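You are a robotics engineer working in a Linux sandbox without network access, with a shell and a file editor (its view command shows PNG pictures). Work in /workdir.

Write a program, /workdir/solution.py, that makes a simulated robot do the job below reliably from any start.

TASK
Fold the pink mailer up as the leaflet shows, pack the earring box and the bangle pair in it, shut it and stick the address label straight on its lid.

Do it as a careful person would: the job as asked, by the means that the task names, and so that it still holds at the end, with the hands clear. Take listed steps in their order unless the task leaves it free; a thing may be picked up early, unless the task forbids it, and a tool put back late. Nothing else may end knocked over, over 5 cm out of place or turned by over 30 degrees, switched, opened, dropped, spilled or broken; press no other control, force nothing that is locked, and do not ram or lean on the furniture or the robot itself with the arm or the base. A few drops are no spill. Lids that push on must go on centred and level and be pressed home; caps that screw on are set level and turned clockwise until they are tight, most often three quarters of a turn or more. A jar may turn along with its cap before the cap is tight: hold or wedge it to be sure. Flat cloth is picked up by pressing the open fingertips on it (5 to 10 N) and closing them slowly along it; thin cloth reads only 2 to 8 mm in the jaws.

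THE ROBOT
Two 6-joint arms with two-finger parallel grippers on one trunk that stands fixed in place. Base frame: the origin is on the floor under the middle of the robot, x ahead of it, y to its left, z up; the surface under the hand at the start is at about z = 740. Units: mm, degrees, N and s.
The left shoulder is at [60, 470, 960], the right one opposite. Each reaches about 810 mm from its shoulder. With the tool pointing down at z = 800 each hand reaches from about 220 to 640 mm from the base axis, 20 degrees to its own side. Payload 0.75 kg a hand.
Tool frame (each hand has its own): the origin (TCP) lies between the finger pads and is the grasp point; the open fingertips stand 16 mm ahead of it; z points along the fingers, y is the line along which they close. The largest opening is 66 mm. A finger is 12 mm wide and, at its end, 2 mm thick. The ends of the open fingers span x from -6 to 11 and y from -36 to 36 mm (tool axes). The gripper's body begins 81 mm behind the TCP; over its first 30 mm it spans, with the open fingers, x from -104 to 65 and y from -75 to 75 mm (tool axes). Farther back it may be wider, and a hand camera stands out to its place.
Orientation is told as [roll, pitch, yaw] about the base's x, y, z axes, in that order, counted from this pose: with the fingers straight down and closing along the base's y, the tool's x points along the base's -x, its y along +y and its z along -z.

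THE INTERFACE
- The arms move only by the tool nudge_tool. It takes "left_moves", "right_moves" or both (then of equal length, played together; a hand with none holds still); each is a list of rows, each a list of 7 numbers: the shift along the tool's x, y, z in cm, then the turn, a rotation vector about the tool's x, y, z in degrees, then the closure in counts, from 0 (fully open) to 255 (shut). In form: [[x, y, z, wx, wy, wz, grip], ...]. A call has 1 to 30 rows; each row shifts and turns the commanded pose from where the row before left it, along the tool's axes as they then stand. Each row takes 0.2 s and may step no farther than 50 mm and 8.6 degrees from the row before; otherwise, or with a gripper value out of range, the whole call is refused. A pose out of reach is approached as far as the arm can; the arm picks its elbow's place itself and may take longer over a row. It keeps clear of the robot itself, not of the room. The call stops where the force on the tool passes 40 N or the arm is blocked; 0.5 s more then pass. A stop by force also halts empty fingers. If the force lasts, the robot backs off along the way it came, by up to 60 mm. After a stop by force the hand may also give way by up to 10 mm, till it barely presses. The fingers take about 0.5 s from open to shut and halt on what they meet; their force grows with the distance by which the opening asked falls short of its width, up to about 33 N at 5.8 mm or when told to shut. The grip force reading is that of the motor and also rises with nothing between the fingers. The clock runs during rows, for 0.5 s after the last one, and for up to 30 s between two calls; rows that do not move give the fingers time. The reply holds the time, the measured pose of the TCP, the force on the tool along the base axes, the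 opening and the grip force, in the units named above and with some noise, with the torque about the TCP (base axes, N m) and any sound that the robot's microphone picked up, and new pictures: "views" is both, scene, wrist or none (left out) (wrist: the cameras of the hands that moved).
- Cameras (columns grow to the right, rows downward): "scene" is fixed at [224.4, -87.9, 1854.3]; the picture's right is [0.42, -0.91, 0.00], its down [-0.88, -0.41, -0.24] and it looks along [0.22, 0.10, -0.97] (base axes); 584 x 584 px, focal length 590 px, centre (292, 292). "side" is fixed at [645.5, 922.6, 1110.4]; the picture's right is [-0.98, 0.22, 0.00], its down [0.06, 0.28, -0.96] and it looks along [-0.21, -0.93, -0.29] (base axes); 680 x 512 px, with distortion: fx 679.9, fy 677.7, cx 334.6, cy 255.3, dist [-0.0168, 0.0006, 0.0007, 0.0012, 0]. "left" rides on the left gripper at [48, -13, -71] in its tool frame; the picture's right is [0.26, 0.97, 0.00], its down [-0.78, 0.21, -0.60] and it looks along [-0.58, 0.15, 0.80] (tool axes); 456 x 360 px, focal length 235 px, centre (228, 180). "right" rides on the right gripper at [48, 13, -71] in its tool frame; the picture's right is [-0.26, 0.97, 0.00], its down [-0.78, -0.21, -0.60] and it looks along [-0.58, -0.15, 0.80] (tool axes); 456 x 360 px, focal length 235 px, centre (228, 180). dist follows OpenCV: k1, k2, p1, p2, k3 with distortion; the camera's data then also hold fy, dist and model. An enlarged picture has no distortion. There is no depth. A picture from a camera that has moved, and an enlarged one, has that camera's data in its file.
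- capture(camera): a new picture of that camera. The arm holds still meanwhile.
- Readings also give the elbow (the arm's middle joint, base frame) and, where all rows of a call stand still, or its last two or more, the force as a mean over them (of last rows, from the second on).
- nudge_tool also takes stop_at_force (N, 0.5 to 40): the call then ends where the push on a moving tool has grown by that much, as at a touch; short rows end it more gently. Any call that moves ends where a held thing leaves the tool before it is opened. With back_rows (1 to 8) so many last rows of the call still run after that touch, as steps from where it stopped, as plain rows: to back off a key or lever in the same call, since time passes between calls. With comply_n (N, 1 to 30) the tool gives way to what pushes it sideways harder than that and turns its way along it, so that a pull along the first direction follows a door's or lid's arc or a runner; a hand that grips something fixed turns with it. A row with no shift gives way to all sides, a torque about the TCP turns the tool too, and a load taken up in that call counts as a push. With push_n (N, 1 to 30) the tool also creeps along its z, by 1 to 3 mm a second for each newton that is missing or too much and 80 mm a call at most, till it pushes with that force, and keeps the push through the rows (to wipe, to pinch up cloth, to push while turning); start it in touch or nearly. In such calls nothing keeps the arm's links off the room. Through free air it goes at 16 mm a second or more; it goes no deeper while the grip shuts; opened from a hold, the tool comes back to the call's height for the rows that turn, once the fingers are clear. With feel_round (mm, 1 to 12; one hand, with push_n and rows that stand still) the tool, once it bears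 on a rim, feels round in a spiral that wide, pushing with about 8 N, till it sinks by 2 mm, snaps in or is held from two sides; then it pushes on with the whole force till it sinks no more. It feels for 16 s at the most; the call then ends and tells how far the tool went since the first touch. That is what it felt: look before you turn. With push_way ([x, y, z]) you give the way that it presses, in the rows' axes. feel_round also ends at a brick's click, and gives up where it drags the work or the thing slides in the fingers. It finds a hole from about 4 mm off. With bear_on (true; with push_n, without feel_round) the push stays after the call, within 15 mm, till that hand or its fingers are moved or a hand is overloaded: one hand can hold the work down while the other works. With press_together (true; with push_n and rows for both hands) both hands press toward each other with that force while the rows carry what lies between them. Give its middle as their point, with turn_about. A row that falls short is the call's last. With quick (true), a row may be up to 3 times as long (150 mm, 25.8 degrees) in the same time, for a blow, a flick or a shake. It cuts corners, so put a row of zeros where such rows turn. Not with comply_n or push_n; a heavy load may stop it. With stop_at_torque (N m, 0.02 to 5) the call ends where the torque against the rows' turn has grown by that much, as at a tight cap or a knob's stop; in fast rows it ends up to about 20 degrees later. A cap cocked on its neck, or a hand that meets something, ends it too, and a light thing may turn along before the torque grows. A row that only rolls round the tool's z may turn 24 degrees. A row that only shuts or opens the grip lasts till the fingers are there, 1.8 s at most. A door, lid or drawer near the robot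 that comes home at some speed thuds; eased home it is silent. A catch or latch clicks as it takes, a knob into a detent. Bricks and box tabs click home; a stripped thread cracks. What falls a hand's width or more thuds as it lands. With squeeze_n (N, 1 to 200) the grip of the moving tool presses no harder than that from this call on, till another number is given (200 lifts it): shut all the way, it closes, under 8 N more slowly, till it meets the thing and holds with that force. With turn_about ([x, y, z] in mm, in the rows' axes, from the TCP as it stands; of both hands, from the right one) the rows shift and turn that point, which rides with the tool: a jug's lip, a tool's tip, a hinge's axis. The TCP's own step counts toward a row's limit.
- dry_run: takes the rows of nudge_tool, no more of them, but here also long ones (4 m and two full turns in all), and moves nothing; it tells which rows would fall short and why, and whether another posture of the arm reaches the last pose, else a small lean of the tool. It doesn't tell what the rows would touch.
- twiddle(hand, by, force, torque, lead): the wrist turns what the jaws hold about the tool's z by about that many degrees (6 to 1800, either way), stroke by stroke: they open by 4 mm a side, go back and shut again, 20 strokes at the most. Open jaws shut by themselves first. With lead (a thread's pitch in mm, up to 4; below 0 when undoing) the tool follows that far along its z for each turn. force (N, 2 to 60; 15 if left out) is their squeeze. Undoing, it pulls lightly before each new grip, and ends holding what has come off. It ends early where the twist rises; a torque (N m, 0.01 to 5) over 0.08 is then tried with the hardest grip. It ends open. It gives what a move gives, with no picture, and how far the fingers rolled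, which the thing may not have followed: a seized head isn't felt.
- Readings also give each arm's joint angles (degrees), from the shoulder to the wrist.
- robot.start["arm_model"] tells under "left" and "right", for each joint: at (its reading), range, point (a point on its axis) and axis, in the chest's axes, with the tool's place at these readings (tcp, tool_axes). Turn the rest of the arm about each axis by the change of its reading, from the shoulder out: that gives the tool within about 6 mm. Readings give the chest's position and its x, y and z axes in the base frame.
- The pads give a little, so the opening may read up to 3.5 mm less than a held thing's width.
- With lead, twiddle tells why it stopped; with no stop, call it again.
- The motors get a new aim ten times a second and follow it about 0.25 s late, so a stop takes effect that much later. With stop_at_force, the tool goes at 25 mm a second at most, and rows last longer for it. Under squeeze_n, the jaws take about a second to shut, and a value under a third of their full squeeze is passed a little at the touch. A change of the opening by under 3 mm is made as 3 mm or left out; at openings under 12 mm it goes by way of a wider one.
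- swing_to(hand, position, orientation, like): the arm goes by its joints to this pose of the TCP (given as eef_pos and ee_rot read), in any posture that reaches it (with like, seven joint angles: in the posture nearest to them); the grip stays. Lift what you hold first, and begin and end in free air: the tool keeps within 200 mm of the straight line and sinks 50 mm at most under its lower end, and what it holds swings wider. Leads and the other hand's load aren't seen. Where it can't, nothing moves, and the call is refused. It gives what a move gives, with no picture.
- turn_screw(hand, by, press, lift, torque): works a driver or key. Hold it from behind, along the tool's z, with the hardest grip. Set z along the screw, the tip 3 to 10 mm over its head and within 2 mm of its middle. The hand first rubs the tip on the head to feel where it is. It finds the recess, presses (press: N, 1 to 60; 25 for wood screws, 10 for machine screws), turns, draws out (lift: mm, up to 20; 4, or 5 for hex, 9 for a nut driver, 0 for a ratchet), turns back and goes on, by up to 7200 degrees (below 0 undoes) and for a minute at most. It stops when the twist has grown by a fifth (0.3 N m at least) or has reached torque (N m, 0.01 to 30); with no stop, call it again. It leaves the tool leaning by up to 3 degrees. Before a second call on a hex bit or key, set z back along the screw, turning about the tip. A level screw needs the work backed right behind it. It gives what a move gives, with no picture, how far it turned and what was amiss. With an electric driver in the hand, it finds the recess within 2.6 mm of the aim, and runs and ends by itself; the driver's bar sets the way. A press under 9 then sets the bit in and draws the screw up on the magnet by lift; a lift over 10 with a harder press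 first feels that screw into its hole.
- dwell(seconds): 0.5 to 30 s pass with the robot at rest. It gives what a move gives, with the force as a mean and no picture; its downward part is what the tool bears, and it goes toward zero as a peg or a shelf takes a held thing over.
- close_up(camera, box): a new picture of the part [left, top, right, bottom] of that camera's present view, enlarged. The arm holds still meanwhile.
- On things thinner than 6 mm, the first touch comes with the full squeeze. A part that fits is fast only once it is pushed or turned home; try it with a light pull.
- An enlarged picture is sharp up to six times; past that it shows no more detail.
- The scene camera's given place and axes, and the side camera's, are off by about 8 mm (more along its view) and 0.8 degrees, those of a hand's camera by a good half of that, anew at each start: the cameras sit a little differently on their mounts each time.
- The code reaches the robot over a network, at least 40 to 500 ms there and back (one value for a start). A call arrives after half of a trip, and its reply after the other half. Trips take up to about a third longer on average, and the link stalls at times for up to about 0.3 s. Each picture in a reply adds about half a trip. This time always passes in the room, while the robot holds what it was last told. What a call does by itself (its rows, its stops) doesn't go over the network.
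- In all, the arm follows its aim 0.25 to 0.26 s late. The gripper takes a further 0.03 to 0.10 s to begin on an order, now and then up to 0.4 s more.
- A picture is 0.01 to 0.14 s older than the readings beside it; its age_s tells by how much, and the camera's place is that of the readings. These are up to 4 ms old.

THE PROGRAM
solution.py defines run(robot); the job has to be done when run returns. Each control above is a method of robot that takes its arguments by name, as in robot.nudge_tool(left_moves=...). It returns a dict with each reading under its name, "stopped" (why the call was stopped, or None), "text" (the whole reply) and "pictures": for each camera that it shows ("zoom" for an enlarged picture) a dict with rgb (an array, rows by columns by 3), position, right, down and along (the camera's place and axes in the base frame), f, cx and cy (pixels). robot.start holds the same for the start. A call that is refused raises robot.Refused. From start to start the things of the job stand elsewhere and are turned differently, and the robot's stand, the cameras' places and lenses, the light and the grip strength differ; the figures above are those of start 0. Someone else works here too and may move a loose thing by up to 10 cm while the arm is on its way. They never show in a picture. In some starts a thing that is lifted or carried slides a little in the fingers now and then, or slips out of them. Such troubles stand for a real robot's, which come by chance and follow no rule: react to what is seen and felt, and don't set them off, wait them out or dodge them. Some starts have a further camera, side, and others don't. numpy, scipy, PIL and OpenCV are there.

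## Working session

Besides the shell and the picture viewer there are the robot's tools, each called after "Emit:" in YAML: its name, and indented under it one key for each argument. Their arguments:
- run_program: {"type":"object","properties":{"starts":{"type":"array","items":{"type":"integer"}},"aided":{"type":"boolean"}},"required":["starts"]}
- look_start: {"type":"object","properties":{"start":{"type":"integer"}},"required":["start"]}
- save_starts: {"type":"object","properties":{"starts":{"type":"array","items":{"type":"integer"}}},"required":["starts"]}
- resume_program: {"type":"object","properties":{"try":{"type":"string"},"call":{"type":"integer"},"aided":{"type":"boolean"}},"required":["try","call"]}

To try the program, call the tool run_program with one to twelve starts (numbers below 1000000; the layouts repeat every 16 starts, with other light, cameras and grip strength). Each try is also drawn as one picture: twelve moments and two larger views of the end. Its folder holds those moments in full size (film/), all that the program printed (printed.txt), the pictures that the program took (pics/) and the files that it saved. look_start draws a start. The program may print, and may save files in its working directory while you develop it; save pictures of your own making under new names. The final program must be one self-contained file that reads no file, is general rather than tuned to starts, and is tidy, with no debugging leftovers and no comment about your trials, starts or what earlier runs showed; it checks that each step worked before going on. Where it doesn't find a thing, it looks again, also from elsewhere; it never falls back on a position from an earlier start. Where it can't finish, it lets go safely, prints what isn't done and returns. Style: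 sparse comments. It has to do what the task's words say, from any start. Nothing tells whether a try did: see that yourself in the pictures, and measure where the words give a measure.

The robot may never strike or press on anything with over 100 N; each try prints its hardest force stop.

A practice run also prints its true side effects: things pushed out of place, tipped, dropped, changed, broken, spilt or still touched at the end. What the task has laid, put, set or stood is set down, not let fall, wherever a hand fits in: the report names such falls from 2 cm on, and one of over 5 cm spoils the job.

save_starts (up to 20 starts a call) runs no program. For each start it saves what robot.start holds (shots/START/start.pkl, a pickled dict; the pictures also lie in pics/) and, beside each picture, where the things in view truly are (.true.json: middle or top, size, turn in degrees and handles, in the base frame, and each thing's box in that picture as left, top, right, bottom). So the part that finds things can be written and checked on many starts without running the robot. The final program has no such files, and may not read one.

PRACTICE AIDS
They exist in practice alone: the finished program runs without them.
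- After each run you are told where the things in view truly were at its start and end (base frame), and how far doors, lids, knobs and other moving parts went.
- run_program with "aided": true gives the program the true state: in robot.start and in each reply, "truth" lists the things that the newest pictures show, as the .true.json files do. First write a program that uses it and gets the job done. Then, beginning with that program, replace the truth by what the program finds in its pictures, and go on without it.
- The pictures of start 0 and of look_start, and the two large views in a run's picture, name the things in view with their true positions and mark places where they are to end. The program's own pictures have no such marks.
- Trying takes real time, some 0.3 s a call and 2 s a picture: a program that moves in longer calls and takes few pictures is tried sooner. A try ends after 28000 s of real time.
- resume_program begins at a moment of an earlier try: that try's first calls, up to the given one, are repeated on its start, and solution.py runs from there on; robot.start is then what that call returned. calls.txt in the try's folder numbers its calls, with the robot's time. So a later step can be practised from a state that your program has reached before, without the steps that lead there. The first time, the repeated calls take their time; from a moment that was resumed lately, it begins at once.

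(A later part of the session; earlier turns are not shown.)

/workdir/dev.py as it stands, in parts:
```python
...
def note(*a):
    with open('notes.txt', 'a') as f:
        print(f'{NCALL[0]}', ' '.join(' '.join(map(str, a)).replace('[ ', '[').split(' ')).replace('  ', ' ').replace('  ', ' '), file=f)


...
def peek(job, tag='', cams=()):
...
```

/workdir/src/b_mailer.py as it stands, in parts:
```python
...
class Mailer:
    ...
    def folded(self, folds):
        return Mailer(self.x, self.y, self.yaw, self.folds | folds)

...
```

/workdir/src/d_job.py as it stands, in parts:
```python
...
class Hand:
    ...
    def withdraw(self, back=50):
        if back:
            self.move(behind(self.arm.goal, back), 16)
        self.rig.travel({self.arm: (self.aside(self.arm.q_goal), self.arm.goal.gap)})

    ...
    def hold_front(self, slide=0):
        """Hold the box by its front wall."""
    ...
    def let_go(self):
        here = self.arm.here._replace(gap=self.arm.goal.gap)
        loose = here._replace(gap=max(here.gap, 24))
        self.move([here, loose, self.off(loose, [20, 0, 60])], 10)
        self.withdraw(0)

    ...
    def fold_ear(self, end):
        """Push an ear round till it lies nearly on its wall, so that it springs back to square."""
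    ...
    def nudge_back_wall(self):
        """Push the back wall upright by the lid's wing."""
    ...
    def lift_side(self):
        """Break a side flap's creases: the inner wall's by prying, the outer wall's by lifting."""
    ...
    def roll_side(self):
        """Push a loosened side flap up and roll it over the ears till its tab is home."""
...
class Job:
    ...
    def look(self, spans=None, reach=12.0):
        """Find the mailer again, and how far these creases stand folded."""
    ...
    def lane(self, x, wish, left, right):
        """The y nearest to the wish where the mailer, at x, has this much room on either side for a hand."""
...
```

```bash
cd /workdir && cat src/b_mailer.py
```

```text
# ---------------------------------------------------------------- the mailer's shape

def both_halves(half):
    return half + [(-x, y) for x, y in half[::-1]]


def blank_panels():
    """Each panel's parent, a point and the way of its crease, and its outline on the flat blank.

    The mailer's own axes: x to its right, y to its back, z up from the table under the floor's middle.
    """
    ear = [(80, 54.5), (122.8, 54.5), (126.9, 58.6), (126.9, 96.4), (102, 110.7), (80, 112.2)]
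    wing = [(72.4, 116.8), (80.8, 117.6), (89.5, 121.3), (98.7, 127), (107.9, 135.5), (116.6, 145.7),
            (125.6, 158.8), (125.6, 188.3), (72.4, 207.2)]
    panels = {
        "floor": (None, (0, 0), X, both_halves([(83.3, -51.5), (83.3, 51.5)])),
        "front": ("floor", (0, -51.5), -X,
                  both_halves([(0.01, -103.5), (7.6, -106.6), (10.7, -114.2), (80, -114.2), (80, -51.5)])),
        "back": ("floor", (0, 51.5), X, both_halves([(80, 51.5), (80, 114.6)])),
        "lid": ("back", (0, 114.6), X, both_halves([(72.4, 114.6), (72.4, 214.3)])),
        "tuck": ("lid", (0, 214.3), X,
                 both_halves([(67.2, 214.3), (67.2, 248.5), (65.5, 257), (61.2, 264), (54.3, 268.5), (44.6, 270.7)])),
    }
    for s in (1, -1):
        sided = {
            "outer": ("floor", 83.3, [(83.3, -51.5), (89, -52.8), (146.2, -52.8), (146.2, 52.8), (89, 52.8), (83.3, 51.5)]),
            "top": (("outer", s), 146.2, [(146.2, -48.7), (153.2, -48.7), (153.2, 48.7), (146.2, 48.7)]),
            "inner": (("top", s), 153.2, [(153.2, -48.7), (213.2, -45.8), (213.2, -10.2), (216, -8.5), (216, 8.5),
                                          (213.2, 10.2), (213.2, 45.8), (153.2, 48.7)]),
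            "front ear": ("front", 80, [(x, -y) for x, y in ear[::-1]]),
            "back ear": ("back", 80, ear),
            "wing": ("lid", 72.4, wing),
        }
        for name, (parent, crease, outline) in sided.items():
            panels[name, s] = (parent, (s * crease, 0), -s * Y, [(s * x, y) for x, y in outline[::s]])
    return {name: (parent, np.array([*point, CARD / 2]), way, np.array(outline, float))
            for name, (parent, point, way, outline) in panels.items()}


PANELS = blank_panels()
SLOTS = [np.array([(x - 2.3, -10.8), (x - 2.3, 10.8), (x + 2.3, 10.8), (x + 2.3, -10.8)]) for x in (76.5, -76.5)]


def flat_cells():
    """The blank in cells of 1 mm that hold their panel's number from 1; cell [i, j] is at x = j - 230, y = i - 130."""
    cells = np.zeros((420, 460), np.uint8)
    for number, (*_, outline) in enumerate(PANELS.values(), 1):
        cv2.fillPoly(cells, [np.int32(np.round((outline + [230, 130]) * 16))], number, shift=4)
    return cv2.fillPoly(cells, [np.int32(slot + [230.5, 130.5]) for slot in SLOTS], 0)


def panel_edges(spacing=4.0):
    """Points along the panels' outlines on the flat blank, the edges' ways, their panels and which edges are cut."""
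    edges = []
    for number, (name, (parent, _, _, outline)) in enumerate(PANELS.items()):
        joined = [np.float32(panel[3]) for other, panel in PANELS.items() if other == parent or panel[0] == name]
        for ring in [outline] + (SLOTS if name == "floor" else []):
            for a, b in zip(ring, np.roll(ring, -1, 0)):
                count = int(norm(b - a) / spacing)
                for t in (np.arange(count) + 0.5) / count:
                    point = a + t * (b - a)
                    cut = all(cv2.pointPolygonTest(other, tuple(point), True) < -0.3 for other in joined)
                    edges.append(([*point, CARD / 2], [*unit(b - a), 0], number, cut))
    return map(np.array, zip(*edges))


CELLS = flat_cells()
EDGE_POINTS, EDGE_WAYS, EDGE_PANELS, EDGE_CUT = panel_edges()


class Mailer:
    """Where the mailer stands and how far each crease is folded."""

    def __init__(self, x, y, yaw, folds=None):
        self.x, self.y, self.yaw = x, y, yaw
        self.folds = dict.fromkeys(PANELS, 0.0) | (folds or {})
        self.R = spin(Z, yaw)

    def at(self, points):
        return np.asarray(points, float) @ self.R.T + [self.x, self.y, TABLE]

    def own(self, points):
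        return (np.asarray(points, float) - [self.x, self.y, TABLE]) @ self.R

    def folded(self, folds):
        return Mailer(self.x, self.y, self.yaw, self.folds | folds)

    def moved(self, by, creases=()):
        """Shifted and turned by the first three numbers, and with these creases folded on by the others."""
        folds = {name: self.folds[name] + more for name, more in zip(creases, by[3:])}
        return Mailer(self.x + by[0], self.y + by[1], self.yaw + by[2], self.folds | folds)

    def lid_hinge(self):
        """The middle of the lid's crease in the mailer's axes, and the lid's angle from the back."""
        back = self.folds["back"]
        return np.array([0, 51.5 + 63.1 * cosd(back), CARD / 2 + 63.1 * sind(back)]), back + self.folds["lid"]

    def frames(self):
        """For each panel, the turn and shift that take the flat blank's points to the base frame."""
        found = {None: (self.R, self.at([0, 0, 0]))}
        for name, (parent, point, way, _) in PANELS.items():
            R, p = found[parent]
            fold = spin(way, self.folds[name])
            found[name] = R @ fold, p + R @ (point - fold @ point)
        return [np.array(part) for part in zip(*(found[name] for name in PANELS))]

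    def edges(self, eye):
        """Edge points and ways with the pink on their left as the eye sees them: of the near faces, then the far."""
        R, p = (part[EDGE_PANELS] for part in self.frames())
        points = np.einsum("nij,nj->ni", R, EDGE_POINTS) + p
        face = np.sign(((eye - points) * R[:, :, 2]).sum(1))[:, None]
        ways, half = face * np.einsum("nij,nj->ni", R, EDGE_WAYS), face * CARD / 2 * R[:, :, 2]
        return np.vstack([points + half, points - half]), np.vstack([ways, -ways])

    def depth(self, eye, points):
        """The share of the way from the eye to each point at which card is first met."""
        R, p = self.frames()
        start = np.einsum("kji,kj->ki", R, eye - p)[:, None]
        way = (points - eye) @ R
        share = (CARD / 2 - start[..., 2]) / way[..., 2]
        cell = np.clip(np.round(start + share[..., None] * way)[..., :2] + [230, 130], 0, [459, 419]).astype(int)
        met = CELLS[cell[..., 1], cell[..., 0]] == np.arange(1, len(PANELS) + 1)[:, None]
        return np.where(met & (share > 0), share, np.inf).min(0)

    def showing(self, eye):
        """At which edge points the eye sees pink give way to the room or to the pale cut of the card."""
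        (near, far), (ways, _) = (np.split(part, 2) for part in self.edges(eye))
        out = np.cross(ways, eye - near)
        out /= np.linalg.norm(out, axis=1)[:, None]
        cut = EDGE_CUT & (((far - near) * out).sum(1) > 1.2)
        clear = 1 - 6 / np.linalg.norm(near - eye, axis=1)
        over, before, beyond = (self.depth(eye, at) for at in ((near + far) / 2 + 0.7 * out, near - out, far + 2 * out))
        return np.r_[np.isfinite(before) & (cut | np.isinf(beyond)), np.isfinite(beyond) & cut] & np.tile(over > clear, 2)


def hanging_on(creases):
    """Which edge points move with these creases."""
    moving = set(creases)
    for name, (parent, *_) in PANELS.items():
        if parent in moving:
            moving.add(name)
    return np.tile(np.array([name in moving for name in PANELS])[EDGE_PANELS], 2)


# ---------------------------------------------------------------- seeing the mailer

def sample(image, pixels, outside=np.nan):
    pixels = np.clip(pixels - 0.5, -9, 9999).astype(np.float32)
    return cv2.remap(image, pixels[..., 0], pixels[..., 1], cv2.INTER_LINEAR,
                     borderMode=cv2.BORDER_CONSTANT, borderValue=[outside] * 3)


def smooth(rgb, sigma=0.7):
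    return cv2.GaussianBlur(rgb.astype(np.float32), (0, 0), sigma)


def magenta(rgb):
    """How far each pixel leans to pink rather than to wood, whatever its brightness."""
    r, g, b = np.moveaxis(np.log(smooth(rgb) + 12), -1, 0)
    return r + b - 2 * g


def from_above(camera, image, z, corner, shape, scale):
    """The picture laid out on the level plane at z; cell [i, j] lies at corner + scale * (j, i)."""
    j, i = np.meshgrid(np.arange(shape[1]), np.arange(shape[0]))
    points = np.dstack([corner[0] + scale * j, corner[1] + scale * i, np.full(shape, z)])
    return sample(image, camera.project(points))


def find_blank(camera):
    """The flat blank in a picture of the whole table, or None."""
    corner, scale, reach = np.array([-220.0, -780.0]), 4.0, 72
    rgb = from_above(camera, camera.rgb.astype(np.float32), TABLE + CARD, corner, (390, 300), scale)
    lit = np.nan_to_num(rgb).max(2) > 95
    pink = np.where(lit, np.clip((magenta(np.nan_to_num(rgb)) - 0.05) / 0.12, -1, 1), 0).astype(np.float32)
    cells = np.uint8(CELLS > 0)
    rim = cv2.dilate(cells, np.ones((29, 29), np.uint8)) - cells
    shape = np.float32(cells - 1.5 * rim)
    j, i = np.meshgrid(*[scale * np.arange(-reach, reach + 1)] * 2)
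    best = (-np.inf,)
    for yaw in range(0, 360, 3):
        own = np.dstack([i * sind(yaw) + j * cosd(yaw) + 230.5, i * cosd(yaw) - j * sind(yaw) + 130.5])
        _, score, _, place = cv2.minMaxLoc(cv2.matchTemplate(pink, sample(shape, own, 0), cv2.TM_CCORR))
        best = max(best, (score * scale ** 2 / cells.sum(), yaw, place))
    score, yaw, place = best
    return Mailer(*(corner + scale * (np.array(place) + reach)), wrap(yaw)) if score > 0.3 else None


def pink_image(rgb):
    """Pinkness for finding edges, with gaps where the dark robot is in the way."""
    image = smooth(rgb) @ np.float32([1, -2, 1])
    dark = cv2.morphologyEx(np.uint8(rgb.max(2) < 75), cv2.MORPH_OPEN, np.ones((5, 5)))
    image[cv2.dilate(dark, np.ones((5, 5))) > 0] = np.nan
    return image


def edge_falls(camera, image, points, ways, reach):
    """Each edge point's pixel and way out, steps along that way, and how much the image falls off at each."""
    pixels = camera.project(points)
    along = camera.project(points + 0.2 * ways) - pixels
    out = np.column_stack([-along[:, 1], along[:, 0]]) / np.maximum(np.hypot(*along.T), 1e-9)[:, None]
    steps = np.arange(-reach - 1.5, reach + 1.6, 0.25)
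    values = sample(image, pixels[:, None] + out[:, None] * steps[:, None])
    return pixels, out, steps[4:-4], values[:, :-8] - values[:, 8:]


def seek_edges(camera, image, points, ways, reach, least=16):
    """For each point of an outline, the nearby pixel where the image falls off outward, and the way out."""
    pixels, out, steps, fall = edge_falls(camera, image, points, ways, reach)
    fall = np.nan_to_num(fall)
    at, most = fall.argmax(1), fall.max(1)
    share = np.clip(fall - 0.6 * most[:, None], 0, None) * (abs(steps - steps[at, None]) < 2)
    offset = share @ steps / np.maximum(share.sum(1), 1e-9)
    return pixels + out * offset[:, None], out, (most > least) & (at > 0) & (at < len(steps) - 1)


def fit_edges(view, image, shown, doubt, reaches):
    """The numbers x for which view(x), a camera with edge points and ways, fits the image, and which points fit."""
    x = np.zeros(len(doubt))
    for reach in reaches:
        camera, points, ways = view(x)
        chosen = np.flatnonzero(shown(x))
        targets, out, ok = seek_edges(camera, image, points[chosen], ways[chosen], reach)

        def misses(x):
            camera, points, _ = view(x)
            return np.r_[((camera.project(points[chosen]) - targets) * out).sum(1)[ok], x / doubt]

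        miss = misses(x)
        slope = np.column_stack([(misses(x + 0.01 * way) - miss) / 0.01 for way in np.eye(len(x))])
        fit = least_squares(lambda new: miss + slope @ (new - x), x, lambda _: slope.copy(), (-2 * doubt, 2 * doubt),
                            loss="cauchy", f_scale=max(0.4, reach / 6), x_scale=doubt)
        x = fit.x
    return x, chosen[ok][abs(fit.fun[:-len(x)]) < reach / 3]


def locate_camera(camera, mailer, reaches, doubt=(30, 6)):
    """The camera's pose that fits the mailer's outline, and how many of its points fit."""
    edges, shown = mailer.edges(camera.p), mailer.showing(camera.p)
    x, fitting = fit_edges(lambda x: (camera.moved(x), *edges), pink_image(camera.rgb), lambda _: shown,
                           np.repeat(doubt, 3), reaches)
    return camera.moved(x), len(fitting)


def likeness(camera, image, mailer, chosen):
    """How well the picture bears out these of the mailer's edge points."""
    shown = chosen & mailer.showing(camera.p)
    if not shown.any():
        return 0.0
    points, ways = mailer.edges(camera.p)
    fall = edge_falls(camera, image, points[shown], ways[shown], 1.0)[3].max(1)
    return np.nansum(np.clip(fall / 25, 0, 1) - 0.4)


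def locate_mailer(camera, mailer, spans=None, reach=12.0):
    """The mailer's place, and the folds of some creases within their spans; also which edge points fit."""
    spans = spans or {}
    creases = [name for name in PANELS if name in spans]
    image, eye = pink_image(camera.rgb), camera.p
    scale = camera.f / norm(eye - mailer.at([0, 0, 0]))

    def refined(start, free, chosen, reach):
        x, fitting = fit_edges(lambda x: (camera, *start.moved(x, free).edges(eye)), image,
                               lambda x: chosen & start.moved(x, free).showing(eye),
                               np.r_[reach, reach, reach / 2, [2] * len(free)],
                               np.maximum(scale * np.geomspace(reach, 1.8, 2 + int(reach / 4)), 2))
        return start.moved(x, free), fitting

    mailer, fitting = refined(mailer, [], ~hanging_on(creases), reach)
    for k, name in enumerate(creases):
        chosen = hanging_on([name]) & ~hanging_on(creases[k + 1:])
        expected = mailer.folds[name]
        step = 0.7 if name in ("back", "lid") else 1.5
        mailer = max((mailer.folded({name: fold}) for fold in np.arange(*spans[name], step)),
                     key=lambda m: likeness(camera, image, m, chosen) - 0.03 * abs(m.folds[name] - expected))
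    return refined(mailer, creases, True, 2.5) if creases else (mailer, fitting)


def locate_hand_camera(camera, mailer):
    tries = [locate_camera(camera.moved(np.r_[0, 0, 0, lean]), mailer, (25, 18, 12, 8, 5, 3))
             for lean in (0 * X, 3.5 * X, -3.5 * X, 3.5 * Y, -3.5 * Y, 4 * Z, -4 * Z)]
    return locate_camera(max(tries, key=lambda t: t[1])[0], mailer, (3, 2))


def calibrate(arms, mailer, sights):
    """Fit the joints' offsets, the cameras' mounts and the blank's place to (arm, joints, camera) sights."""
    doubt = np.r_[np.tile([0.8, 0.6, 0.6, 2.5, 1.5, 3, 5, 5, 5, 0.3, 0.3, 0.3], len(arms)), 20, 20, 4]

    def unpack(y):
        x = y * doubt
        found = {arm: (v[:6], (turn(v[9:]) @ arm.mount[0], arm.mount[1] + v[6:9]))
                 for arm, v in zip(arms, x[:-3].reshape(-1, 12))}
        return found, Mailer(mailer.x + x[-3], mailer.y + x[-2], mailer.yaw + x[-1])

    def misses(y):
        found, placed = unpack(y)
        rest = []
        for arm, q, camera in sights:
            offset, mount = found[arm]
            p, R = arm.forward(q + offset)
            rest += [(placed.at(mailer.own(camera.p)) - p - R @ mount[1]) / 0.5,
                     turn_of(placed.R @ mailer.R.T @ camera.R @ (R @ mount[0]).T) / 0.12]
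        return np.concatenate(rest + [y])

    fit = least_squares(misses, least_squares(misses, np.zeros(len(doubt))).x, loss="soft_l1", f_scale=2)
    found, placed = unpack(fit.x)
    if np.median(abs(fit.fun[:-len(doubt)])) > 2:
        raise Trouble("the hands' pictures of the blank do not agree")
    for arm, (offset, mount) in found.items():
        arm.offset, arm.mount = offset, mount
        arm.goal = arm.pose_at(arm.q_goal, arm.goal.gap)
    return placed
```

```bash
cd /workdir && cat dev.py build.py x/e20.py t1.py mock.py show.sh lay.py
```

```text
# ================= development layer
import re, pickle, io, base64, zlib, sys, traceback, time
np.set_printoptions(precision=1, suppress=True, linewidth=200)
LOG = []
NCALL = [0]
TRUTH = {}
SEEN = {}
_call = Rig.call


def _logged(self, name, **k):
    NCALL[0] += 1
    try:
        r = _call(self, name, **k)
    except Exception as e:
        LOG.append(dict(n=NCALL[0], name=name, refused=str(e)))
        raise
    e = dict(n=NCALL[0], name=name, args=k, reply={a: b for a, b in r.items() if a != 'pictures'},
             here={a.name: tuple(a.here) for a in self.arms}, goal={a.name: tuple(a.goal) for a in self.arms},
             q={a.name: a.q.copy() for a in self.arms}, qc={a.name: a.solve(*a.aim, a.q[4]) for a in self.arms}, cams={})
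    for c, pic in (r.get('pictures') or {}).items():
        cam = Camera.of(pic)
        if c in ('left', 'right'):
            cam = getattr(self, c).camera(pic)
        elif c == 'scene' or k.get('camera') == 'scene':
            cam = cam._replace(R=self.scene.R, p=self.scene.p)
        e['cams'][c] = tuple(cam._replace(rgb=None))
    tr = r.get('truth')
    if tr and r.get('pictures'):
        for t in (tr['things'] if isinstance(tr, dict) else tr):
            TRUTH[t['name']] = dict(t, n=NCALL[0])
    LOG.append(e)
    snd = [l for l in r.get('text', '').split('\n') if re.search('sound|click|thud|hear|stopp', l, re.I)]
    if snd:
        note('  SOUND', snd)
    return r


Rig.call = _logged
SHORT = {'front wall': 'F', 'back wall': 'B', 'lid': 'lid', 'tuck flap': 'tuck'}
for _s in ('left', 'right'):
    for _a, _b in [('outer wall', 'o'), ('wall top', 't'), ('inner wall', 'i'), ('front ear', 'fe'), ('back ear', 'be'), ('lid wing', 'w')]:
        SHORT[f'{_s} {_a}'] = _s[0].upper() + _b


def note(*a):
    with open('notes.txt', 'a') as f:
        print(f'{NCALL[0]}', ' '.join(' '.join(map(str, a)).replace('[ ', '[').split(' ')).replace('  ', ' ').replace('  ', ' '), file=f)


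def arms_note(job, tag=''):
    out = []
    for a in job.rig.arms:
        if job.mailer is not None and norm(job.mailer.own(a.here.p)) < 330 and norm(a.here.p - SEEN.get(a.name, 0)) + abs(a.width - SEEN.get(a.name + 'w', 0)) > 0.7:
            SEEN[a.name], SEEN[a.name + 'w'] = a.here.p, a.width
            out.append(f'{a.name[0].upper()} {job.mailer.own(a.here.p)} miss {a.miss @ job.mailer.R} w {a.width} F {np.round(a.force @ job.mailer.R).astype(int)}')
    snd = [l for l in LOG[-1].get('reply', {}).get('text', '').split('\n') if l and not l.startswith(('left_', 'right_', 'chest', 't:')) and 'joints allow' not in l] if LOG else ''
    note(tag, ' | '.join(out), snd or '')


def peek(job, tag='', cams=()):
    n0 = NCALL[0]
    arms_note(job, tag)
    if not cams or not PEEK[0]:
        return
    for c in cams:
        if c == 'side' and job.side_pic is None:
            c = 'scene'
        if c == 'side':
            cam = Camera.of(job.side_pic)
            px = cam.project(job.mailer.at([0, 20, 50]))
            h = 170 * cam.f / norm(cam.p - job.mailer.at([0, 0, 0]))
            x0, y0 = np.clip(px[0] - 1.2 * h, 0, 680 - 2.4 * h), np.clip(px[1] - .9 * h, 0, 512 - 1.8 * h)
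            job.rig.call('close_up', camera='side', box=[int(x0), int(y0), int(x0 + 2.4 * h), int(y0 + 1.8 * h)])
        elif not isinstance(c, str):
            job.rig.overview(job.mailer.at(c))
        elif c == 'scene':
            job.rig.overview(job.mailer.at([[-220, -120, 0], [220, -120, 0], [-150, 200, 0], [150, 200, 0]]))
        else:
            job.rig.call('capture', camera=c)
    truth_note(job, n0)


PEEK = [True]


def seen(job, spans, fitting):
    m = job.mailer
    note(f'look {m.x:.0f} {m.y:.0f} {m.yaw:.1f} n={len(fitting)}', ' '.join(f'{nm(k)}={m.folds[k]:.0f}' for k in spans or ()))
    truth_note(job, NCALL[0] - 1)


def nm(k): return {'front':'F','back':'B'}.get(k,k) if isinstance(k,str) else ('R' if k[1]>0 else 'L')+''.join(w[0] for w in k[0].split())


def truth_note(job, n0):
    if not TRUTH:
        return
    s = ' '.join(f"{SHORT.get(k[12:], k[12:])}={v['now']:.0f}" for k, v in sorted(TRUTH.items()) if v['n'] > n0 and 'now' in v and abs(v['now']) >= 1)
    m = TRUTH.get('pink mailer')
    note('   truth:', s, '|', m and m['n'] > n0 and f"{job.mailer.own(m['centre'])} {wrap(m['yaw'] - job.mailer.yaw):.0f} {m.get('tilt')}")


class _P(pickle.Pickler):
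    def persistent_id(self, o):
        if isinstance(o, type) and globals().get(o.__name__) is o and o.__module__ == Job.__module__:
            return 'c:' + o.__name__
        if o is ROBOT[0]:
            return 'robot'
        if isinstance(o, np.ndarray) and o.ndim == 3 and o.dtype == np.uint8 and o.size > 1e5:
            return 'img:%d,%d,%d' % o.shape


class _U(pickle.Unpickler):
    def persistent_load(self, i):
        if i == 'robot':
            return ROBOT[0]
        if i.startswith('img:'):
            return np.zeros([int(v) for v in i[4:].split(',')], np.uint8)
        return globals()[i[2:]]


ROBOT = [None]


def checkpoint(job, name):
    b = io.BytesIO()
    job.rig.heard = ''
    _P(b).dump((NCALL[0], job))
    open(f'state_{name}.pkl', 'wb').write(b.getvalue())
    open('states.txt', 'a').write(f'{name} {NCALL[0]}\n')


Job.peek, Job.seen, Job.mark = peek, seen, checkpoint


def run(robot):
    ROBOT[0] = robot
    try:
        if STATE:
            NCALL[0], job = _U(io.BytesIO(zlib.decompress(base64.b64decode(STATE)))).load()
        else:
            job = Job(Rig(robot))
            job.side_pic = robot.start['pictures'].get('side')
        try:
            experiment(job)
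        finally:
            checkpoint(job, 'end')
    except Exception:
        note(traceback.format_exc())
        print(traceback.format_exc()[-600:])
    finally:
        pickle.dump(LOG, open('log.pkl', 'wb'))


def _hexa(a, b, step=9):
    """surface points of the solid between two rectangles (x0,x1,y0,y1,z)"""
    a, b = np.array(a, float), np.array(b, float); out = []
    n = int(abs(a[4] - b[4]) / step) + 2
    for k, t in enumerate(np.linspace(0, 1, n)):
        x0, x1, y0, y1, z = a + t * (b - a)
        xs, ys = np.linspace(x0, x1, int(abs(x1 - x0) / step) + 2), np.linspace(y0, y1, int(abs(y1 - y0) / step) + 2)
        out += [(x, y, z) for i, x in enumerate(xs) for j, y in enumerate(ys) if k in (0, n - 1) or i in (0, len(xs) - 1) or j in (0, len(ys) - 1)]
    return np.array(out)


_FINGER = np.vstack([_hexa((-1.5, 8.5, 0, 2.4, 16), (-28, 22, 4.5, 27, -43), 5), _hexa((-28, 22, 4.5, 27, -43), (-20, 20, 5, 27, -81))])
_BODY = {s: dict(rail=_hexa((-38, 38, -75, 75, -81), (-38, 38, -75, 75, -112)), body=_hexa((-35, 35, -40, 40, -112), (-30, 30, -30, 30, -225), 14),
                 d405=np.vstack([_hexa((-108, -66, -22, 22, -81), (-116, -70, -22, 22, -130)), _hexa((-66, -30, -15, 15, -105), (-66, -30, -15, 15, -150))]),
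                 cam=_hexa((42, 65, -13 * s - 12, -13 * s + 12, -64), (42, 65, -13 * s - 12, -13 * s + 12, -92))) for s in (1, -1)}


def hand_parts(arm, pose):
    f = _FINGER + [0, pose.gap / 2, 0]
    parts = dict(_BODY[arm.side], fingers=np.vstack([f, f * [1, -1, 1]]))
    return {k: (v - TIP) @ pose.R.T + pose.p for k, v in parts.items()}


def clearance(job, poses):
    from scipy.spatial import cKDTree
    P = {a: hand_parts(a, p) for a, p in poses.items()}
    out = {}
    for a, parts in P.items():
        body = np.vstack([v for k, v in parts.items() if k != 'fingers'])
        out['table ' + a.name] = body[:, 2].min() - TABLE
        out['plate ' + a.name] = np.maximum(body[:, 0] - 178, body[:, 2] - 834).min()
    A, B = [np.vstack(list(p.values())) for p in P.values()]
    out['hands'] = cKDTree(A).query(B)[0].min()
    return out


_play = Rig.play


def _checked(self, tracks, **k):
    worst = {}
    n = max(map(len, tracks.values()))
    for i in list(range(0, n, 3)) + [n - 1]:
        poses = {a: a.pose_at(*tracks[a][min(i, len(tracks[a]) - 1)]) if a in tracks and norm(a.miss) < 5 else a.here for a in self.arms}
        for key, v in clearance(None, poses).items():
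            worst[key] = min(worst.get(key, 1e9), v)
    bad = {k: round(v) for k, v in worst.items() if v < (20 if k == 'hands' else 8)}
    if bad:
        note('  TIGHT', bad)
    return _play(self, tracks, **k)


if 'CHECK' in globals():
    Rig.play = _checked
"""build.py EXPERIMENT.py [RUN_DIR STATE] | build.py final"""
import sys,glob,base64,zlib
src=''.join(open(f).read() for f in sorted(glob.glob('src/[a-y]_*.py')))
if sys.argv[1]=='final':
    out=src+open('src/z_main.py').read()
else:
    st=''
    if len(sys.argv)>2:
        st=base64.b64encode(zlib.compress(open(f'runs/{sys.argv[2]}/state_{sys.argv[3]}.pkl','rb').read())).decode()
        print([l.strip() for l in open(f'runs/{sys.argv[2]}/states.txt') if l.split()[0]==sys.argv[3]])
    out=src+'\nCHECK=1\n'+open('dev.py').read()+f'\nSTATE="{st}"\n'+open(sys.argv[1]).read()
compile(out,'solution.py','exec')
open('solution.py','w').write(out)
def true_room(job):
    T={t['name']:t for t in job.rig.robot.start['truth']} if not isinstance(job.rig.robot.start['truth'],dict) else {t['name']:t for t in job.rig.robot.start['truth']['things']}
    T=T|TRUTH
    b,g,l=T['earring box'],T['bangle pair'],T['address label']; mid=(np.array(b['centre'])+g['centre'])/2
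    def ring(m,x0,x1,y0,y1):
        c=m.at([[x0,y0,0],[x1,y0,0],[x1,y1,0],[x0,y1,0]]); return np.vstack([np.linspace(a,b,12) for a,b in zip(c,np.roll(c,-1,0))])
    job.board=ring(Mailer(mid[0],mid[1],g['yaw']),-60,60,-100,100); job.feeder=ring(Mailer(*l['centre'][:2],l['yaw']),-60,60,-5,113); job.goods=np.array([b['centre'],g['centre']])
def experiment(job):
    L,R=job.hands
    job.survey(); note('sights',len(job.sights),job.rig.left.offset,job.rig.right.offset); job.sights=None; true_room(job); job.mark('survey')
    job.drag(305,job.lane(305,-20,242,234)); job.mark('placed')
    job.raise_wall('back'); job.mark('back')
    job.drag(360,job.lane(360,-20,242,234)); job.mark('placed2')
    job.raise_wall('front'); job.mark('front')
    R.hold_front(); job.peek('held')
    L.fold_ear(1); L.fold_ear(-1); L.withdraw(0); job.look({'back':(65,100),('back ear',-1):(40,130),('front ear',-1):(40,130)}); job.mark('ears')
    L.nudge_back_wall(); job.peek('nudged',('side',))
    note('held',L.lift_side()); job.peek('lifted',('side',)); job.mark('lifted')
    L.roll_side(); job.peek('end',('side','scene'))
from mock import *
for n in (map(int,sys.argv[1:]) if sys.argv[1:] else range(16)):
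    job=mock(n); rig=job.rig; L,R=job.hands; ys=[]
    try:
        rig.phase='drag'; ys.append(job.lane(305,-20,242,234)); job.drag(305,ys[-1])
        rig.phase='back'; job.raise_wall('back')
        rig.phase='drag2'; ys.append(job.lane(360,-20,242,234)); job.drag(360,ys[-1])
        rig.phase='front'; job.raise_wall('front')
        for H,O in ((L,R),(R,L)):
            t=H.arm.name[0]
            rig.phase='hold'+t; O.hold_front(job.lane(360,20,110,318)-job.mailer.y if H is R else 0); ys.append(job.mailer.y)
            rig.phase='bear'+t; H.fold_ear(1); rig.phase='fear'+t; H.fold_ear(-1)
            rig.phase='nudge'+t; H.nudge_back_wall()
            rig.phase='lift'+t; H.lift_side()
            rig.phase='roll'+t; H.roll_side(); O.let_go()
        t0=rig.t
        rig.phase='wingr'; L.hold_side(); R.fold_wing(); L.let_go()
        rig.phase='tuck'; R.hold_side(); L.crease_tuck()
        rig.phase='wingl'; L.fold_wing()
        rig.phase='in'; L.tuck_in()
        rig.phase='press'; L.press_lid(); R.let_go()
    except Trouble as e: print('TROUBLE',rig.phase,e,traceback.extract_tb(sys.exc_info()[2])[1].line)
    print(n,np.round(ys),f't={rig.t:.0f} sw={rig.swings}',report(job,9))
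"""kinematic dry run of the job's steps on all layouts"""
from lay import *
import sys
def rect(c,yaw,x0,x1,y0,y1): return Mailer(c[0],c[1],yaw).at([[x0,y0,0],[x1,y0,0],[x1,y1,0],[x0,y1,0]])
def boxes(T):
    b,g,l=T['earring box'],T['bangle pair'],T['address label']
    mid=(np.array(b['centre'])+g['centre'])/2
    return dict(board=(Mailer(mid[0],mid[1],g['yaw']),(-60,60,-100,100,11)),box=(Mailer(*b['centre'][:2],b['yaw']),(-25,25,-25,25,30)),
      bangle=(Mailer(*g['centre'][:2],g['yaw']),(-31,31,-31,31,32)),feeder=(Mailer(*l['centre'][:2],l['yaw']),(-60,60,-5,113,75)),label=(Mailer(*l['centre'][:2],l['yaw']),(-25,25,-35,35,76)))
def corners(B): m,(x0,x1,y0,y1,_)=B; return m.at([[x0,y0,0],[x1,y0,0],[x1,y1,0],[x0,y1,0]])
class MockRig(Rig):
    def setup(self,T): self.B=boxes(T); self.worst={}; self.t=0; self.phase=''; self.trace=[]; self.skip=set(); return self
    def call(self,name,**k): self.t+=k.get('seconds',0.5); return {}
    def rec(self,k,v):
        if v<self.worst.get((self.phase,k),1e9): self.worst[self.phase,k]=v
    def check(self,qs,moving):
        poses={a:a.pose_at(*qs[a]) for a in self.arms}
        for k,v in clearance(None,poses).items(): self.rec(k,v-(10 if k=='hands' else 0))
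        for a in moving:
            q=qs[a][0]; lim=np.minimum(q-a.LOW,a.HIGH-q); self.rec(f'{a.name} J{lim.argmin()+1}',lim.min()+7.5); self.rec(f'{a.name} sing',abs(q[4]))
            self.rec(f'{a.name} reach',(q[2]-11.3)/2)
            P=np.vstack(list(hand_parts(a,poses[a]).values()))
            for k,(m,(x0,x1,y0,y1,h)) in self.B.items():
                if k in self.skip: continue
                u=m.own(P); self.rec(f'{a.name} {k}',np.max([x0-u[:,0],u[:,0]-x1,y0-u[:,1],u[:,1]-y1,u[:,2]-h],0).min())
    def swing(self,arm,q):
        self.t+=4; self.swings=getattr(self,'swings',0)+1; g=arm.goal.gap
        arm.q=q; arm.restart(q); arm.goal=arm.pose_at(q,g)
    def play(self,tracks,**o):
        n=max(map(len,tracks.values())); self.t+=0.2*n+0.7*((n+29)//30)
        for i in list(range(0,n,2))+[n-1]:
            qs={a:tracks[a][min(i,len(tracks[a])-1)] if a in tracks else (a.q_goal,a.goal.gap) for a in self.arms}
            self.check(qs,tracks); self.trace.append((self.phase,{a.name:a.pose_at(*qs[a]) for a in tracks}))
        for a,tr in tracks.items():
            for (q0,_),(q1,_) in zip([(a.q_goal,0)]+tr,tr): self.rec(f'{a.name} jump',25-abs(q1-q0).max())
            a.q=a.q_goal=tr[-1][0]; a.goal=a.pose_at(*tr[-1]); a.width=max(tr[-1][1],1.9)
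def mock(n):
    S=pickle.load(open(f'shots/{n}/start.pkl','rb'))
    class R: start=S
    T=LAY[n]; rig=MockRig(R()).setup(T); job=Job(rig); m=T['pink mailer']; job.mailer=Mailer(*m['centre'][:2],m['yaw'])
    job.look=lambda *a,**k: job.mailer.folds; job.peek=job.mark=lambda *a,**k: None
    for a in rig.arms: rig.swing(a,a.joints(job.parked(a)))
    ring=lambda c: np.vstack([np.linspace(a,b,12) for a,b in zip(c,np.roll(c,-1,0))])
    job.feeder,job.board=ring(corners(rig.B['feeder'])),ring(corners(rig.B['board'])); job.goods=np.array([T[k]['centre'] for k in ('earring box','bangle pair')])
    return job
def report(job,lim=12):
    out={}
    for (ph,k),v in job.rig.worst.items():
        if v<lim: out.setdefault(ph,[]).append(f'{k}={v:.0f}')
    return ' | '.join(f'{p}: '+', '.join(v).replace('left','L').replace('right','R') for p,v in out.items())
#!/bin/bash
# show.sh RUN [COLS SIZE PATTERN]
cut -c1-260 runs/$1/notes.txt | sed 's/\["right joints allow[^"]*"\]//; s/\["left joints allow[^"]*"\]//; s/np.float64//; s/array//'
N=$(python3 -c "
import pickle
print(sum(len(e.get('cams',{})) for e in pickle.load(open('runs/$1/log.pkl','rb'))))")
python3 mont.py a.png ${2:-3} ${3:-500} $(ls runs/$1/pics/*.png | grep -v /000_ | sort -V | tail -n $N | grep -E "${4:-.}")
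from off import *
import collections
LAY={}
for s in range(16):
    T={}
    for f in glob.glob(f'shots/{s}/pics/*.true.json'):
        for t in json.load(open(f))['things']: T[t['name']]=t
    LAY[s]=T
if __name__=='__main__':
    print(collections.Counter(k for T in LAY.values() for k in T if not k.startswith('pink')))
    W=np.full((4*210,4*300,3),255,np.uint8)
    for s,T in LAY.items():
        ox,oy=(s%4)*300+150,(s//4)*210+205
        px=lambda P:np.int32([(ox-p[1]/4,oy-(p[0]-50)/3.6/1.11) for p in P])
        m=T['pink mailer']; M=Mailer(m['centre'][0],m['centre'][1],m['yaw'])
        for *_,o in PANELS.values(): cv2.polylines(W,[px(M.at(np.c_[o,0*o[:,0]]))],True,(230,60,150))
        for k,t in T.items():
            if 'size' in t and 'centre' in t and not k.startswith('pink'):
                B=Mailer(*t['centre'][:2],t['yaw']); a,b=t['size'][0]/2,t['size'][1]/2
                cv2.polylines(W,[px(B.at([[a,b,0],[-a,b,0],[-a,-b,0],[a,-b,0]]))],True,(0,0,0))
        cv2.line(W,tuple(px([(177,550)])[0]),tuple(px([(177,-550)])[0]),(0,0,255)); cv2.line(W,tuple(px([(177,0)])[0]),tuple(px([(700,0)])[0]),(200,200,200))
        cv2.putText(W,str(s),(ox-140,oy-180),0,.5,(0,0,0))
        print(s,*[f"{k[:7]} {T[k]['centre'][0]:.0f},{T[k]['centre'][1]:.0f},{T[k]['yaw']:.0f} |" for k in ('pink mailer','order board','earring box','bangle pair','address label') if k in T])
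    save('a.png',W)
```

```bash
cd /workdir && cat runs/032_start4/notes.txt | cut -c1-260 | tail -60; ls runs/032_start4; python3 lay.py; cat off.py geo.py | head -80
```

```text
47 sights 14 [0.8 0.3 0.2 -0. -3.2 -2.5] [-0.9 -0.6 0.1 0.2 1.2 2.6]
56 look 309 -76 -87.3 n=380 
56  truth: | [-4.6 -0.9 2. ] 1 0
79 over L [-92.7 31.5 24.7] miss [0.7 14.9 14.7] w 4.9 F [-12 -3 13] | R [192.7 -0.4 5.3] miss [-4.7 7.5 10.4] w 0.0 F [3 -2 30] 
80  truth: B=146 Lbe=-39 Lo=1 Rbe=-29 | [-4.6 -0.9 1. ] 1 0
85 look 310 -75 -87.4 n=323 B=87
85  truth: B=86 Rbe=-13 Rfe=1 | [-4.5 -0.6 2. ] 0 0
95 look 357 -65 -89.4 n=240 
95  truth: Lbe=-9 | [-5.3 -1. 2. ] 0 0
117 over L [-89.4 -27.8 18.6] miss [5.6 -5.8 6.8] w 4.9 F [-11 -8 13] | R [193.5 -0.2 5.8] miss [-4.5 8.7 12.9] w 0.0 F [5 -2 29] 
118  truth: F=148 Lbe=-9 Lfe=-43 Lo=2 Rfe=-35 | [-4.2 8. 1. ] -2 0
123 look 366 -66 -91.7 n=151 F=87
123  truth: B=85 F=88 Rbe=-13 Rfe=-17 | [-4.9 -3.3 2. ] 2 0
132 held R [36.3 -51.5 42. ] miss [-5.7 6. 11.9] w 1.8 F [1 -1 17] 
137 ear over L [-50.1 32.1 11.8] miss [-1.2 -0.4 -2.2] w 0.0 F [-1 -2 2] | R [37.9 -50.1 41.8] miss [-4.1 7.5 11.6] w 2.1 F [3 0 17] 
138  truth: B=76 F=91 Lbe=144 Lfe=-12 Rfe=-17 | [1.1 -2.1 2. ] -1 0
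146 ear over L [-50.9 -27.2 14.1] miss [-1.9 4.9 0.1] w 0.0 F [-2 -1 1] 
147  truth: B=76 F=90 Lbe=83 Lfe=147 Rbe=-13 Rfe=-17 | [0.1 -2.1 2. ] -1 0
151 look 365 -71 -93.6 n=257 B=77 Lbe=83 Lfe=87
151  truth: B=76 F=90 Lbe=83 Lfe=85 Rbe=-13 Rfe=-17 | [-4.8 -1.5 2. ] 1 0
155 nudged L [-174.7 101.9 125.4] miss [0.3 1.9 0.4] w 0.0 F [2 4 0] | R [33.7 -48. 42. ] miss [-5.2 7.5 11.9] w 2.1 F [2 0 16] 
156  truth: B=87 F=90 Lbe=83 Lfe=85 Lw=2 lid=2 Rbe=-13 Rfe=-17 | [-5.8 -1.5 2. ] 2 0
167 side pinched L [-162. -21.5 40.2] miss [4.1 0.5 1.6] w 2.1 F [7 2 0] 
169 held True
169 lifted L [-150.7 -22.6 143.7] miss [-0.1 -0.6 -0.8] w 30.2 F [4 3 0] | R [32.3 -50.5 41.4] miss [-6.6 5.1 11.2] w 2.1 F [0 1 14] 
170  truth: B=85 F=90 Lfe=85 Li=16 Lw=1 Lt=8 lid=1 Rbe=-13 Rfe=-17 | [-8.6 -4.7 2. ] 3 0
172 up L [-140.1 -20.1 92.7] miss [-3.6 1.9 -0.5] w 65.8 F [-4 -2 0] 
173  truth: B=84 F=90 Lbe=85 Lfe=88 Li=23 Lw=1 Lo=66 Lt=13 Rbe=-13 Rfe=-17 | [-8.6 -4.7 2. ] 3 0
174 130 L [-70.5 -16.9 43.4] miss [-3.4 5.1 3. ] w 36.7 F [-3 -1 3] 
176  truth: B=84 F=90 Lbe=90 Lfe=90 Li=55 Lw=1 Lo=90 Lt=68 lid=1 Rfe=-17 | [-8.6 -4.7 1. ] 3 0
177 165 L [-77.8 -16.7 32.5] miss [-2.4 5.3 4.4] w 21.6 F [-4 -2 4] 
178  truth: B=84 F=90 Lbe=89 Lfe=89 Li=67 Lw=1 Lo=89 Lt=91 lid=1 Rfe=-17 | [-8.6 -4.7 1. ] 3 0
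179 squeezed L [-79.5 -17.3 31.4] miss [1. 4.7 1.4] w 16.9 F [7 4 -2] 
180  truth: B=84 F=90 Lbe=89 Lfe=89 Li=76 Lw=1 Lo=89 Lt=88 Rbe=-13 Rfe=-17 | [-8.6 -4.7 2. ] 3 0
182 end 
184  truth: B=84 F=90 Lbe=83 Lfe=86 Li=40 Rbe=-13 Rfe=-17 | [-8.6 -4.7 2. ] 3 0
calls.txt
film
film.png
log.pkl
notes.txt
pics
printed.txt
solution.py
state_back.pkl
state_ears.pkl
state_end.pkl
state_front.pkl
state_lifted.pkl
state_placed.pkl
state_placed2.pkl
state_rolledl.pkl
state_survey.pkl
states.txt
Counter({'earring box': 16, 'bangle pair': 16, 'address label': 16, 'order board': 8})
0 pink ma 354,76,-108 | earring 540,393,6 | bangle  540,288,0 | address 378,-346,-68 |
1 pink ma 290,32,-78 | order b 326,406,-36 | earring 358,451,-30 | bangle  297,365,-36 | address 396,-325,-67 |
2 pink ma 357,43,-62 | order b 463,369,132 | earring 422,333,138 | bangle  500,403,132 | address 389,-361,-53 |
3 pink ma 362,34,-92 | order b 540,351,-55 | earring 585,383,-49 | bangle  499,322,-55 | address 447,-332,-85 |
4 pink ma 250,-43,-66 | earring 342,339,7 | bangle  344,234,1 | address 310,-379,-73 |
5 pink ma 293,-3,-112 | earring 311,377,159 | bangle  360,470,153 | address 336,-276,-105 |
6 pink ma 260,-38,-106 | earring 307,321,67 | bangle  399,270,61 | address 345,-370,-74 |
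7 pink ma 265,-50,-118 | earring 413,357,-4 | bangle  395,253,-10 | address 379,-374,-70 |
8 pink ma 308,-62,-73 | earring 494,299,-101 | bangle  394,329,-107 | address 365,-367,-56 |
9 pink ma 270,81,-93 | order b 421,367,-38 | earring 455,411,-32 | bangle  390,328,-38 | address 372,-315,-104 |
10 pink ma 293,7,-88 | order b 408,320,112 | earring 357,300,118 | bangle  454,339,112 | address 402,-362,-100 |
11 pink ma 358,52,-80 | earring 325,413,73 | bangle  422,371,67 | address 362,-293,-72 |
12 pink ma 327,-100,-82 | order b 444,275,94 | earring 389,270,100 | bangle  494,279,94 | address 332,-434,-100 |
13 pink ma 260,-5,-116 | order b 399,383,-133 | earring 439,345,-127 | bangle  363,417,-133 | address 345,-315,-96 |
14 pink ma 236,-1,-97 | earring 434,373,-133 | bangle  365,452,-139 | address 398,-256,-89 |
15 pink ma 382,-136,-109 | order b 431,205,-121 | earring 479,177,-115 | bangle  388,230,-121 | address 429,-462,-115 |
import glob,json
exec(''.join(open(f).read() for f in sorted(glob.glob('/workdir/src/[a-y]_*.py')))+open('/workdir/dev.py').read())
from PIL import Image
def state(run,name='end'):
    ROBOT[0]=object()
    return _U(open(f'/workdir/runs/{run}/state_{name}.pkl','rb')).load()[1]
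def log(run): return pickle.load(open(f'/workdir/runs/{run}/log.pkl','rb'))
def shots(run):
    """(log entry, camera name, Camera with rgb) for the pictures that the program took"""
    L=log(run); files=sorted(f for f in glob.glob(f'/workdir/runs/{run}/pics/*.png') if '/000_' not in f)
    out=[(e,c,Camera(*v)) for e in L if 'cams' in e for c,v in e['cams'].items()]
    files=files[len(files)-len(out):]
    return [(e,c,cam._replace(rgb=np.array(Image.open(f).convert('RGB')))) for (e,c,cam),f in zip(out,files)]
def save(name,rgb): Image.fromarray(np.uint8(np.clip(np.nan_to_num(rgb),0,255))).save(name)
KEY={'front wall':'front','back wall':'back','lid':'lid','tuck flap':'tuck'}
for _n,_s in (('left',-1),('right',1)):
    for _a,_b in [('outer wall','outer'),('wall top','top'),('inner wall','inner'),('front ear','front ear'),('back ear','back ear'),('lid wing','wing')]: KEY[f'{_n} {_a}']=(_b,_s)
def true_folds(e): return {KEY[t['name'][12:]]:t['now'] for t in e['reply'].get('truth') or [] if t['name'][12:] in KEY and 'now' in t}
def true_thing(e,name): return next((t for t in e['reply'].get('truth') or [] if t['name']==name),None)
def nm(k): return {'front':'F','back':'B'}.get(k,k) if isinstance(k,str) else ('R' if k[1]>0 else 'L')+''.join(w[0] for w in k[0].split())
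def draw(cam,m,fit=(),k=1):
    im=cv2.resize(cam.rgb,None,fx=k,fy=k); sh=m.showing(cam.p); px=cam.project(m.edges(cam.p)[0])*k
    for i in np.flatnonzero(sh): cv2.circle(im,tuple(np.int32((px[i]-.5)*8)),10,(0,255,0) if i in fit else (0,0,255),-1,cv2.LINE_AA,3)
    return im
def tile(ims,cols,size=None,name='a.png'):
    if size: ims=[cv2.resize(i,None,fx=size/max(i.shape),fy=size/max(i.shape),interpolation=cv2.INTER_AREA) for i in ims]
    h=max(i.shape[0] for i in ims); w=max(i.shape[1] for i in ims); W=np.zeros((h*((len(ims)-1)//cols+1),w*cols,3),np.uint8)
    for n,i in enumerate(ims): W[h*(n//cols):h*(n//cols)+i.shape[0],w*(n%cols):w*(n%cols)+i.shape[1]]=i
    save(name,W)
from off import *
from off import _hexa

from scipy.ndimage import distance_transform_edt as edt
import itertools
_S=pickle.load(open('/workdir/shots/3/start.pkl','rb'))
class _R: start=_S
def nominal(x=360,y=0,yaw=-90):
    j=Job(Rig(_R())); j.mailer=Mailer(x,y,yaw); return j
FIELD={}
for k,(_,_,_,o) in PANELS.items():
    c=np.zeros((700,800),np.uint8); cv2.fillPoly(c,[np.int32(np.round((o+[400,270])*16))],1,shift=4); FIELD[k]=edt(1-c)-edt(c)
F3=np.vstack([_hexa((-1.5, 8.5, 0, 2.4, 16), (-28, 22, 4.5, 27, -43), 3), _hexa((-28, 22, 4.5, 27, -43), (-20, 20, 5, 27, -81),4)])
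def _fine(s):
    return dict(rail=_hexa((-38, 38, -75, 75, -81), (-38, 38, -75, 75, -112),5), body=_hexa((-35, 35, -40, 40, -112), (-30, 30, -30, 30, -225), 8),
      d405=np.vstack([_hexa((-108, -66, -22, 22, -81), (-116, -70, -22, 22, -130),5), _hexa((-66, -30, -15, 15, -105), (-66, -30, -15, 15, -150),5)]),
      cam=_hexa((42, 65, -13 * s - 12, -13 * s + 12, -64), (42, 65, -13 * s - 12, -13 * s + 12, -92),4))
B3={s:_fine(s) for s in (1,-1)}
def parts(arm,pose):
    f=F3+[0,pose.gap/2,0]; f=np.vstack([f,f*[1,-1,1]])
    P=dict(B3[arm.side],tip=f[f[:,2]>0],fing=f[f[:,2]<=0])
    return {k:(v-TIP)@pose.R.T+pose.p for k,v in P.items()}
def gaps(job,arm,pose,folds={},skip=()):
    m=job.mailer; M=Mailer(m.x,m.y,m.yaw,folds); fr=dict(zip(PANELS,zip(*M.frames()))); out={}
    for part,v in parts(arm,pose).items():
        if part!='tip': out[part,'table']=v[:,2].min()-TABLE
        out[part,'plate']=np.maximum(v[:,0]-178,v[:,2]-834).min()
        for k in PANELS:
            R,p=fr[k]; u=(v-p)@R
            j=np.clip(np.round(u[:,0]+400).astype(int),0,799); i=np.clip(np.round(u[:,1]+270).astype(int),0,699)
            d2=FIELD[k][i,j]; dz=abs(u[:,2]-1.45)-1.45
            d=np.hypot(np.maximum(d2,0),np.maximum(dz,0)).min()
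            near=(d2<0)&(dz<1.2)
            if near.any() and (u[d2<0,2].min()<0) and (u[d2<0,2].max()>2.9): d=d2[near].min()
            out[part,nm(k)]=d
    return {k:v for k,v in out.items() if k not in skip and k[0] not in skip and k[1] not in skip}
def rep(job,arm,pose,folds={},lim=10,skip=(),tag='',near=None):
    try:
        q=arm.solve(pose.p-pose.R@TIP,pose.R,arm.q_goal if near is None else near); arm.q_goal=q
    except Trouble: q=np.full(6,999)
    g=gaps(job,arm,pose,folds,skip)
    print(tag,np.round(q).astype(int),' '.join(f'{a}:{b}={v:.0f}' for (a,b),v in sorted(g.items(),key=lambda t:t[1]) if v<lim))
```

View /workdir/start0/pics/000_scene.png

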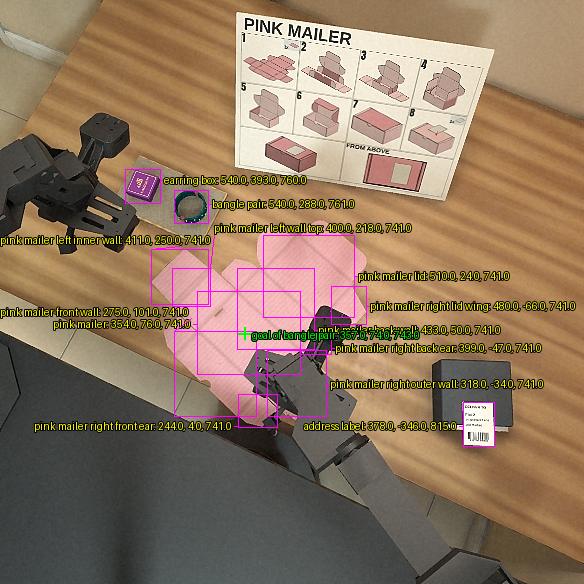

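```bash
cd /workdir && cat > x/e21.py <<'EOF'
def side_done(job,s):
    job.mailer=job.mailer.folded({('outer',s):90,('top',s):90,('inner',s):90,('back ear',s):90,('front ear',s):90,'back':90,'front':90})
def experiment(job):
    L,R=job.hands
    ok=L.roll_side(); note('rolled',ok); job.peek('end',('side',)); job.mark('left')
    if not ok: return
    side_done(job,-1)
    R.let_go(); job.look({'back':(80,100)})
    L.hold_front(job.lane(360,20,110,318)-job.mailer.y); job.peek('held')
    R.fold_ear(1); R.fold_ear(-1); R.withdraw(0); job.look({'back':(65,100),('back ear',1):(40,130),('front ear',1):(40,130)}); job.mark('ears2')
    R.nudge_back_wall(); job.peek('nudged',('side',))
    note('held',R.lift_side()); job.peek('lifted',('side',)); job.mark('lifted2')
    ok=R.roll_side(); note('rolled',ok); side_done(job,1); L.let_go(); job.look({'back':(80,100),'lid':(-20,40)}); job.peek('end',('side',)); job.mark('right')
EOF
python3 build.py x/e21.py 032_start4 lifted
```

```text
['lifted 170']
```

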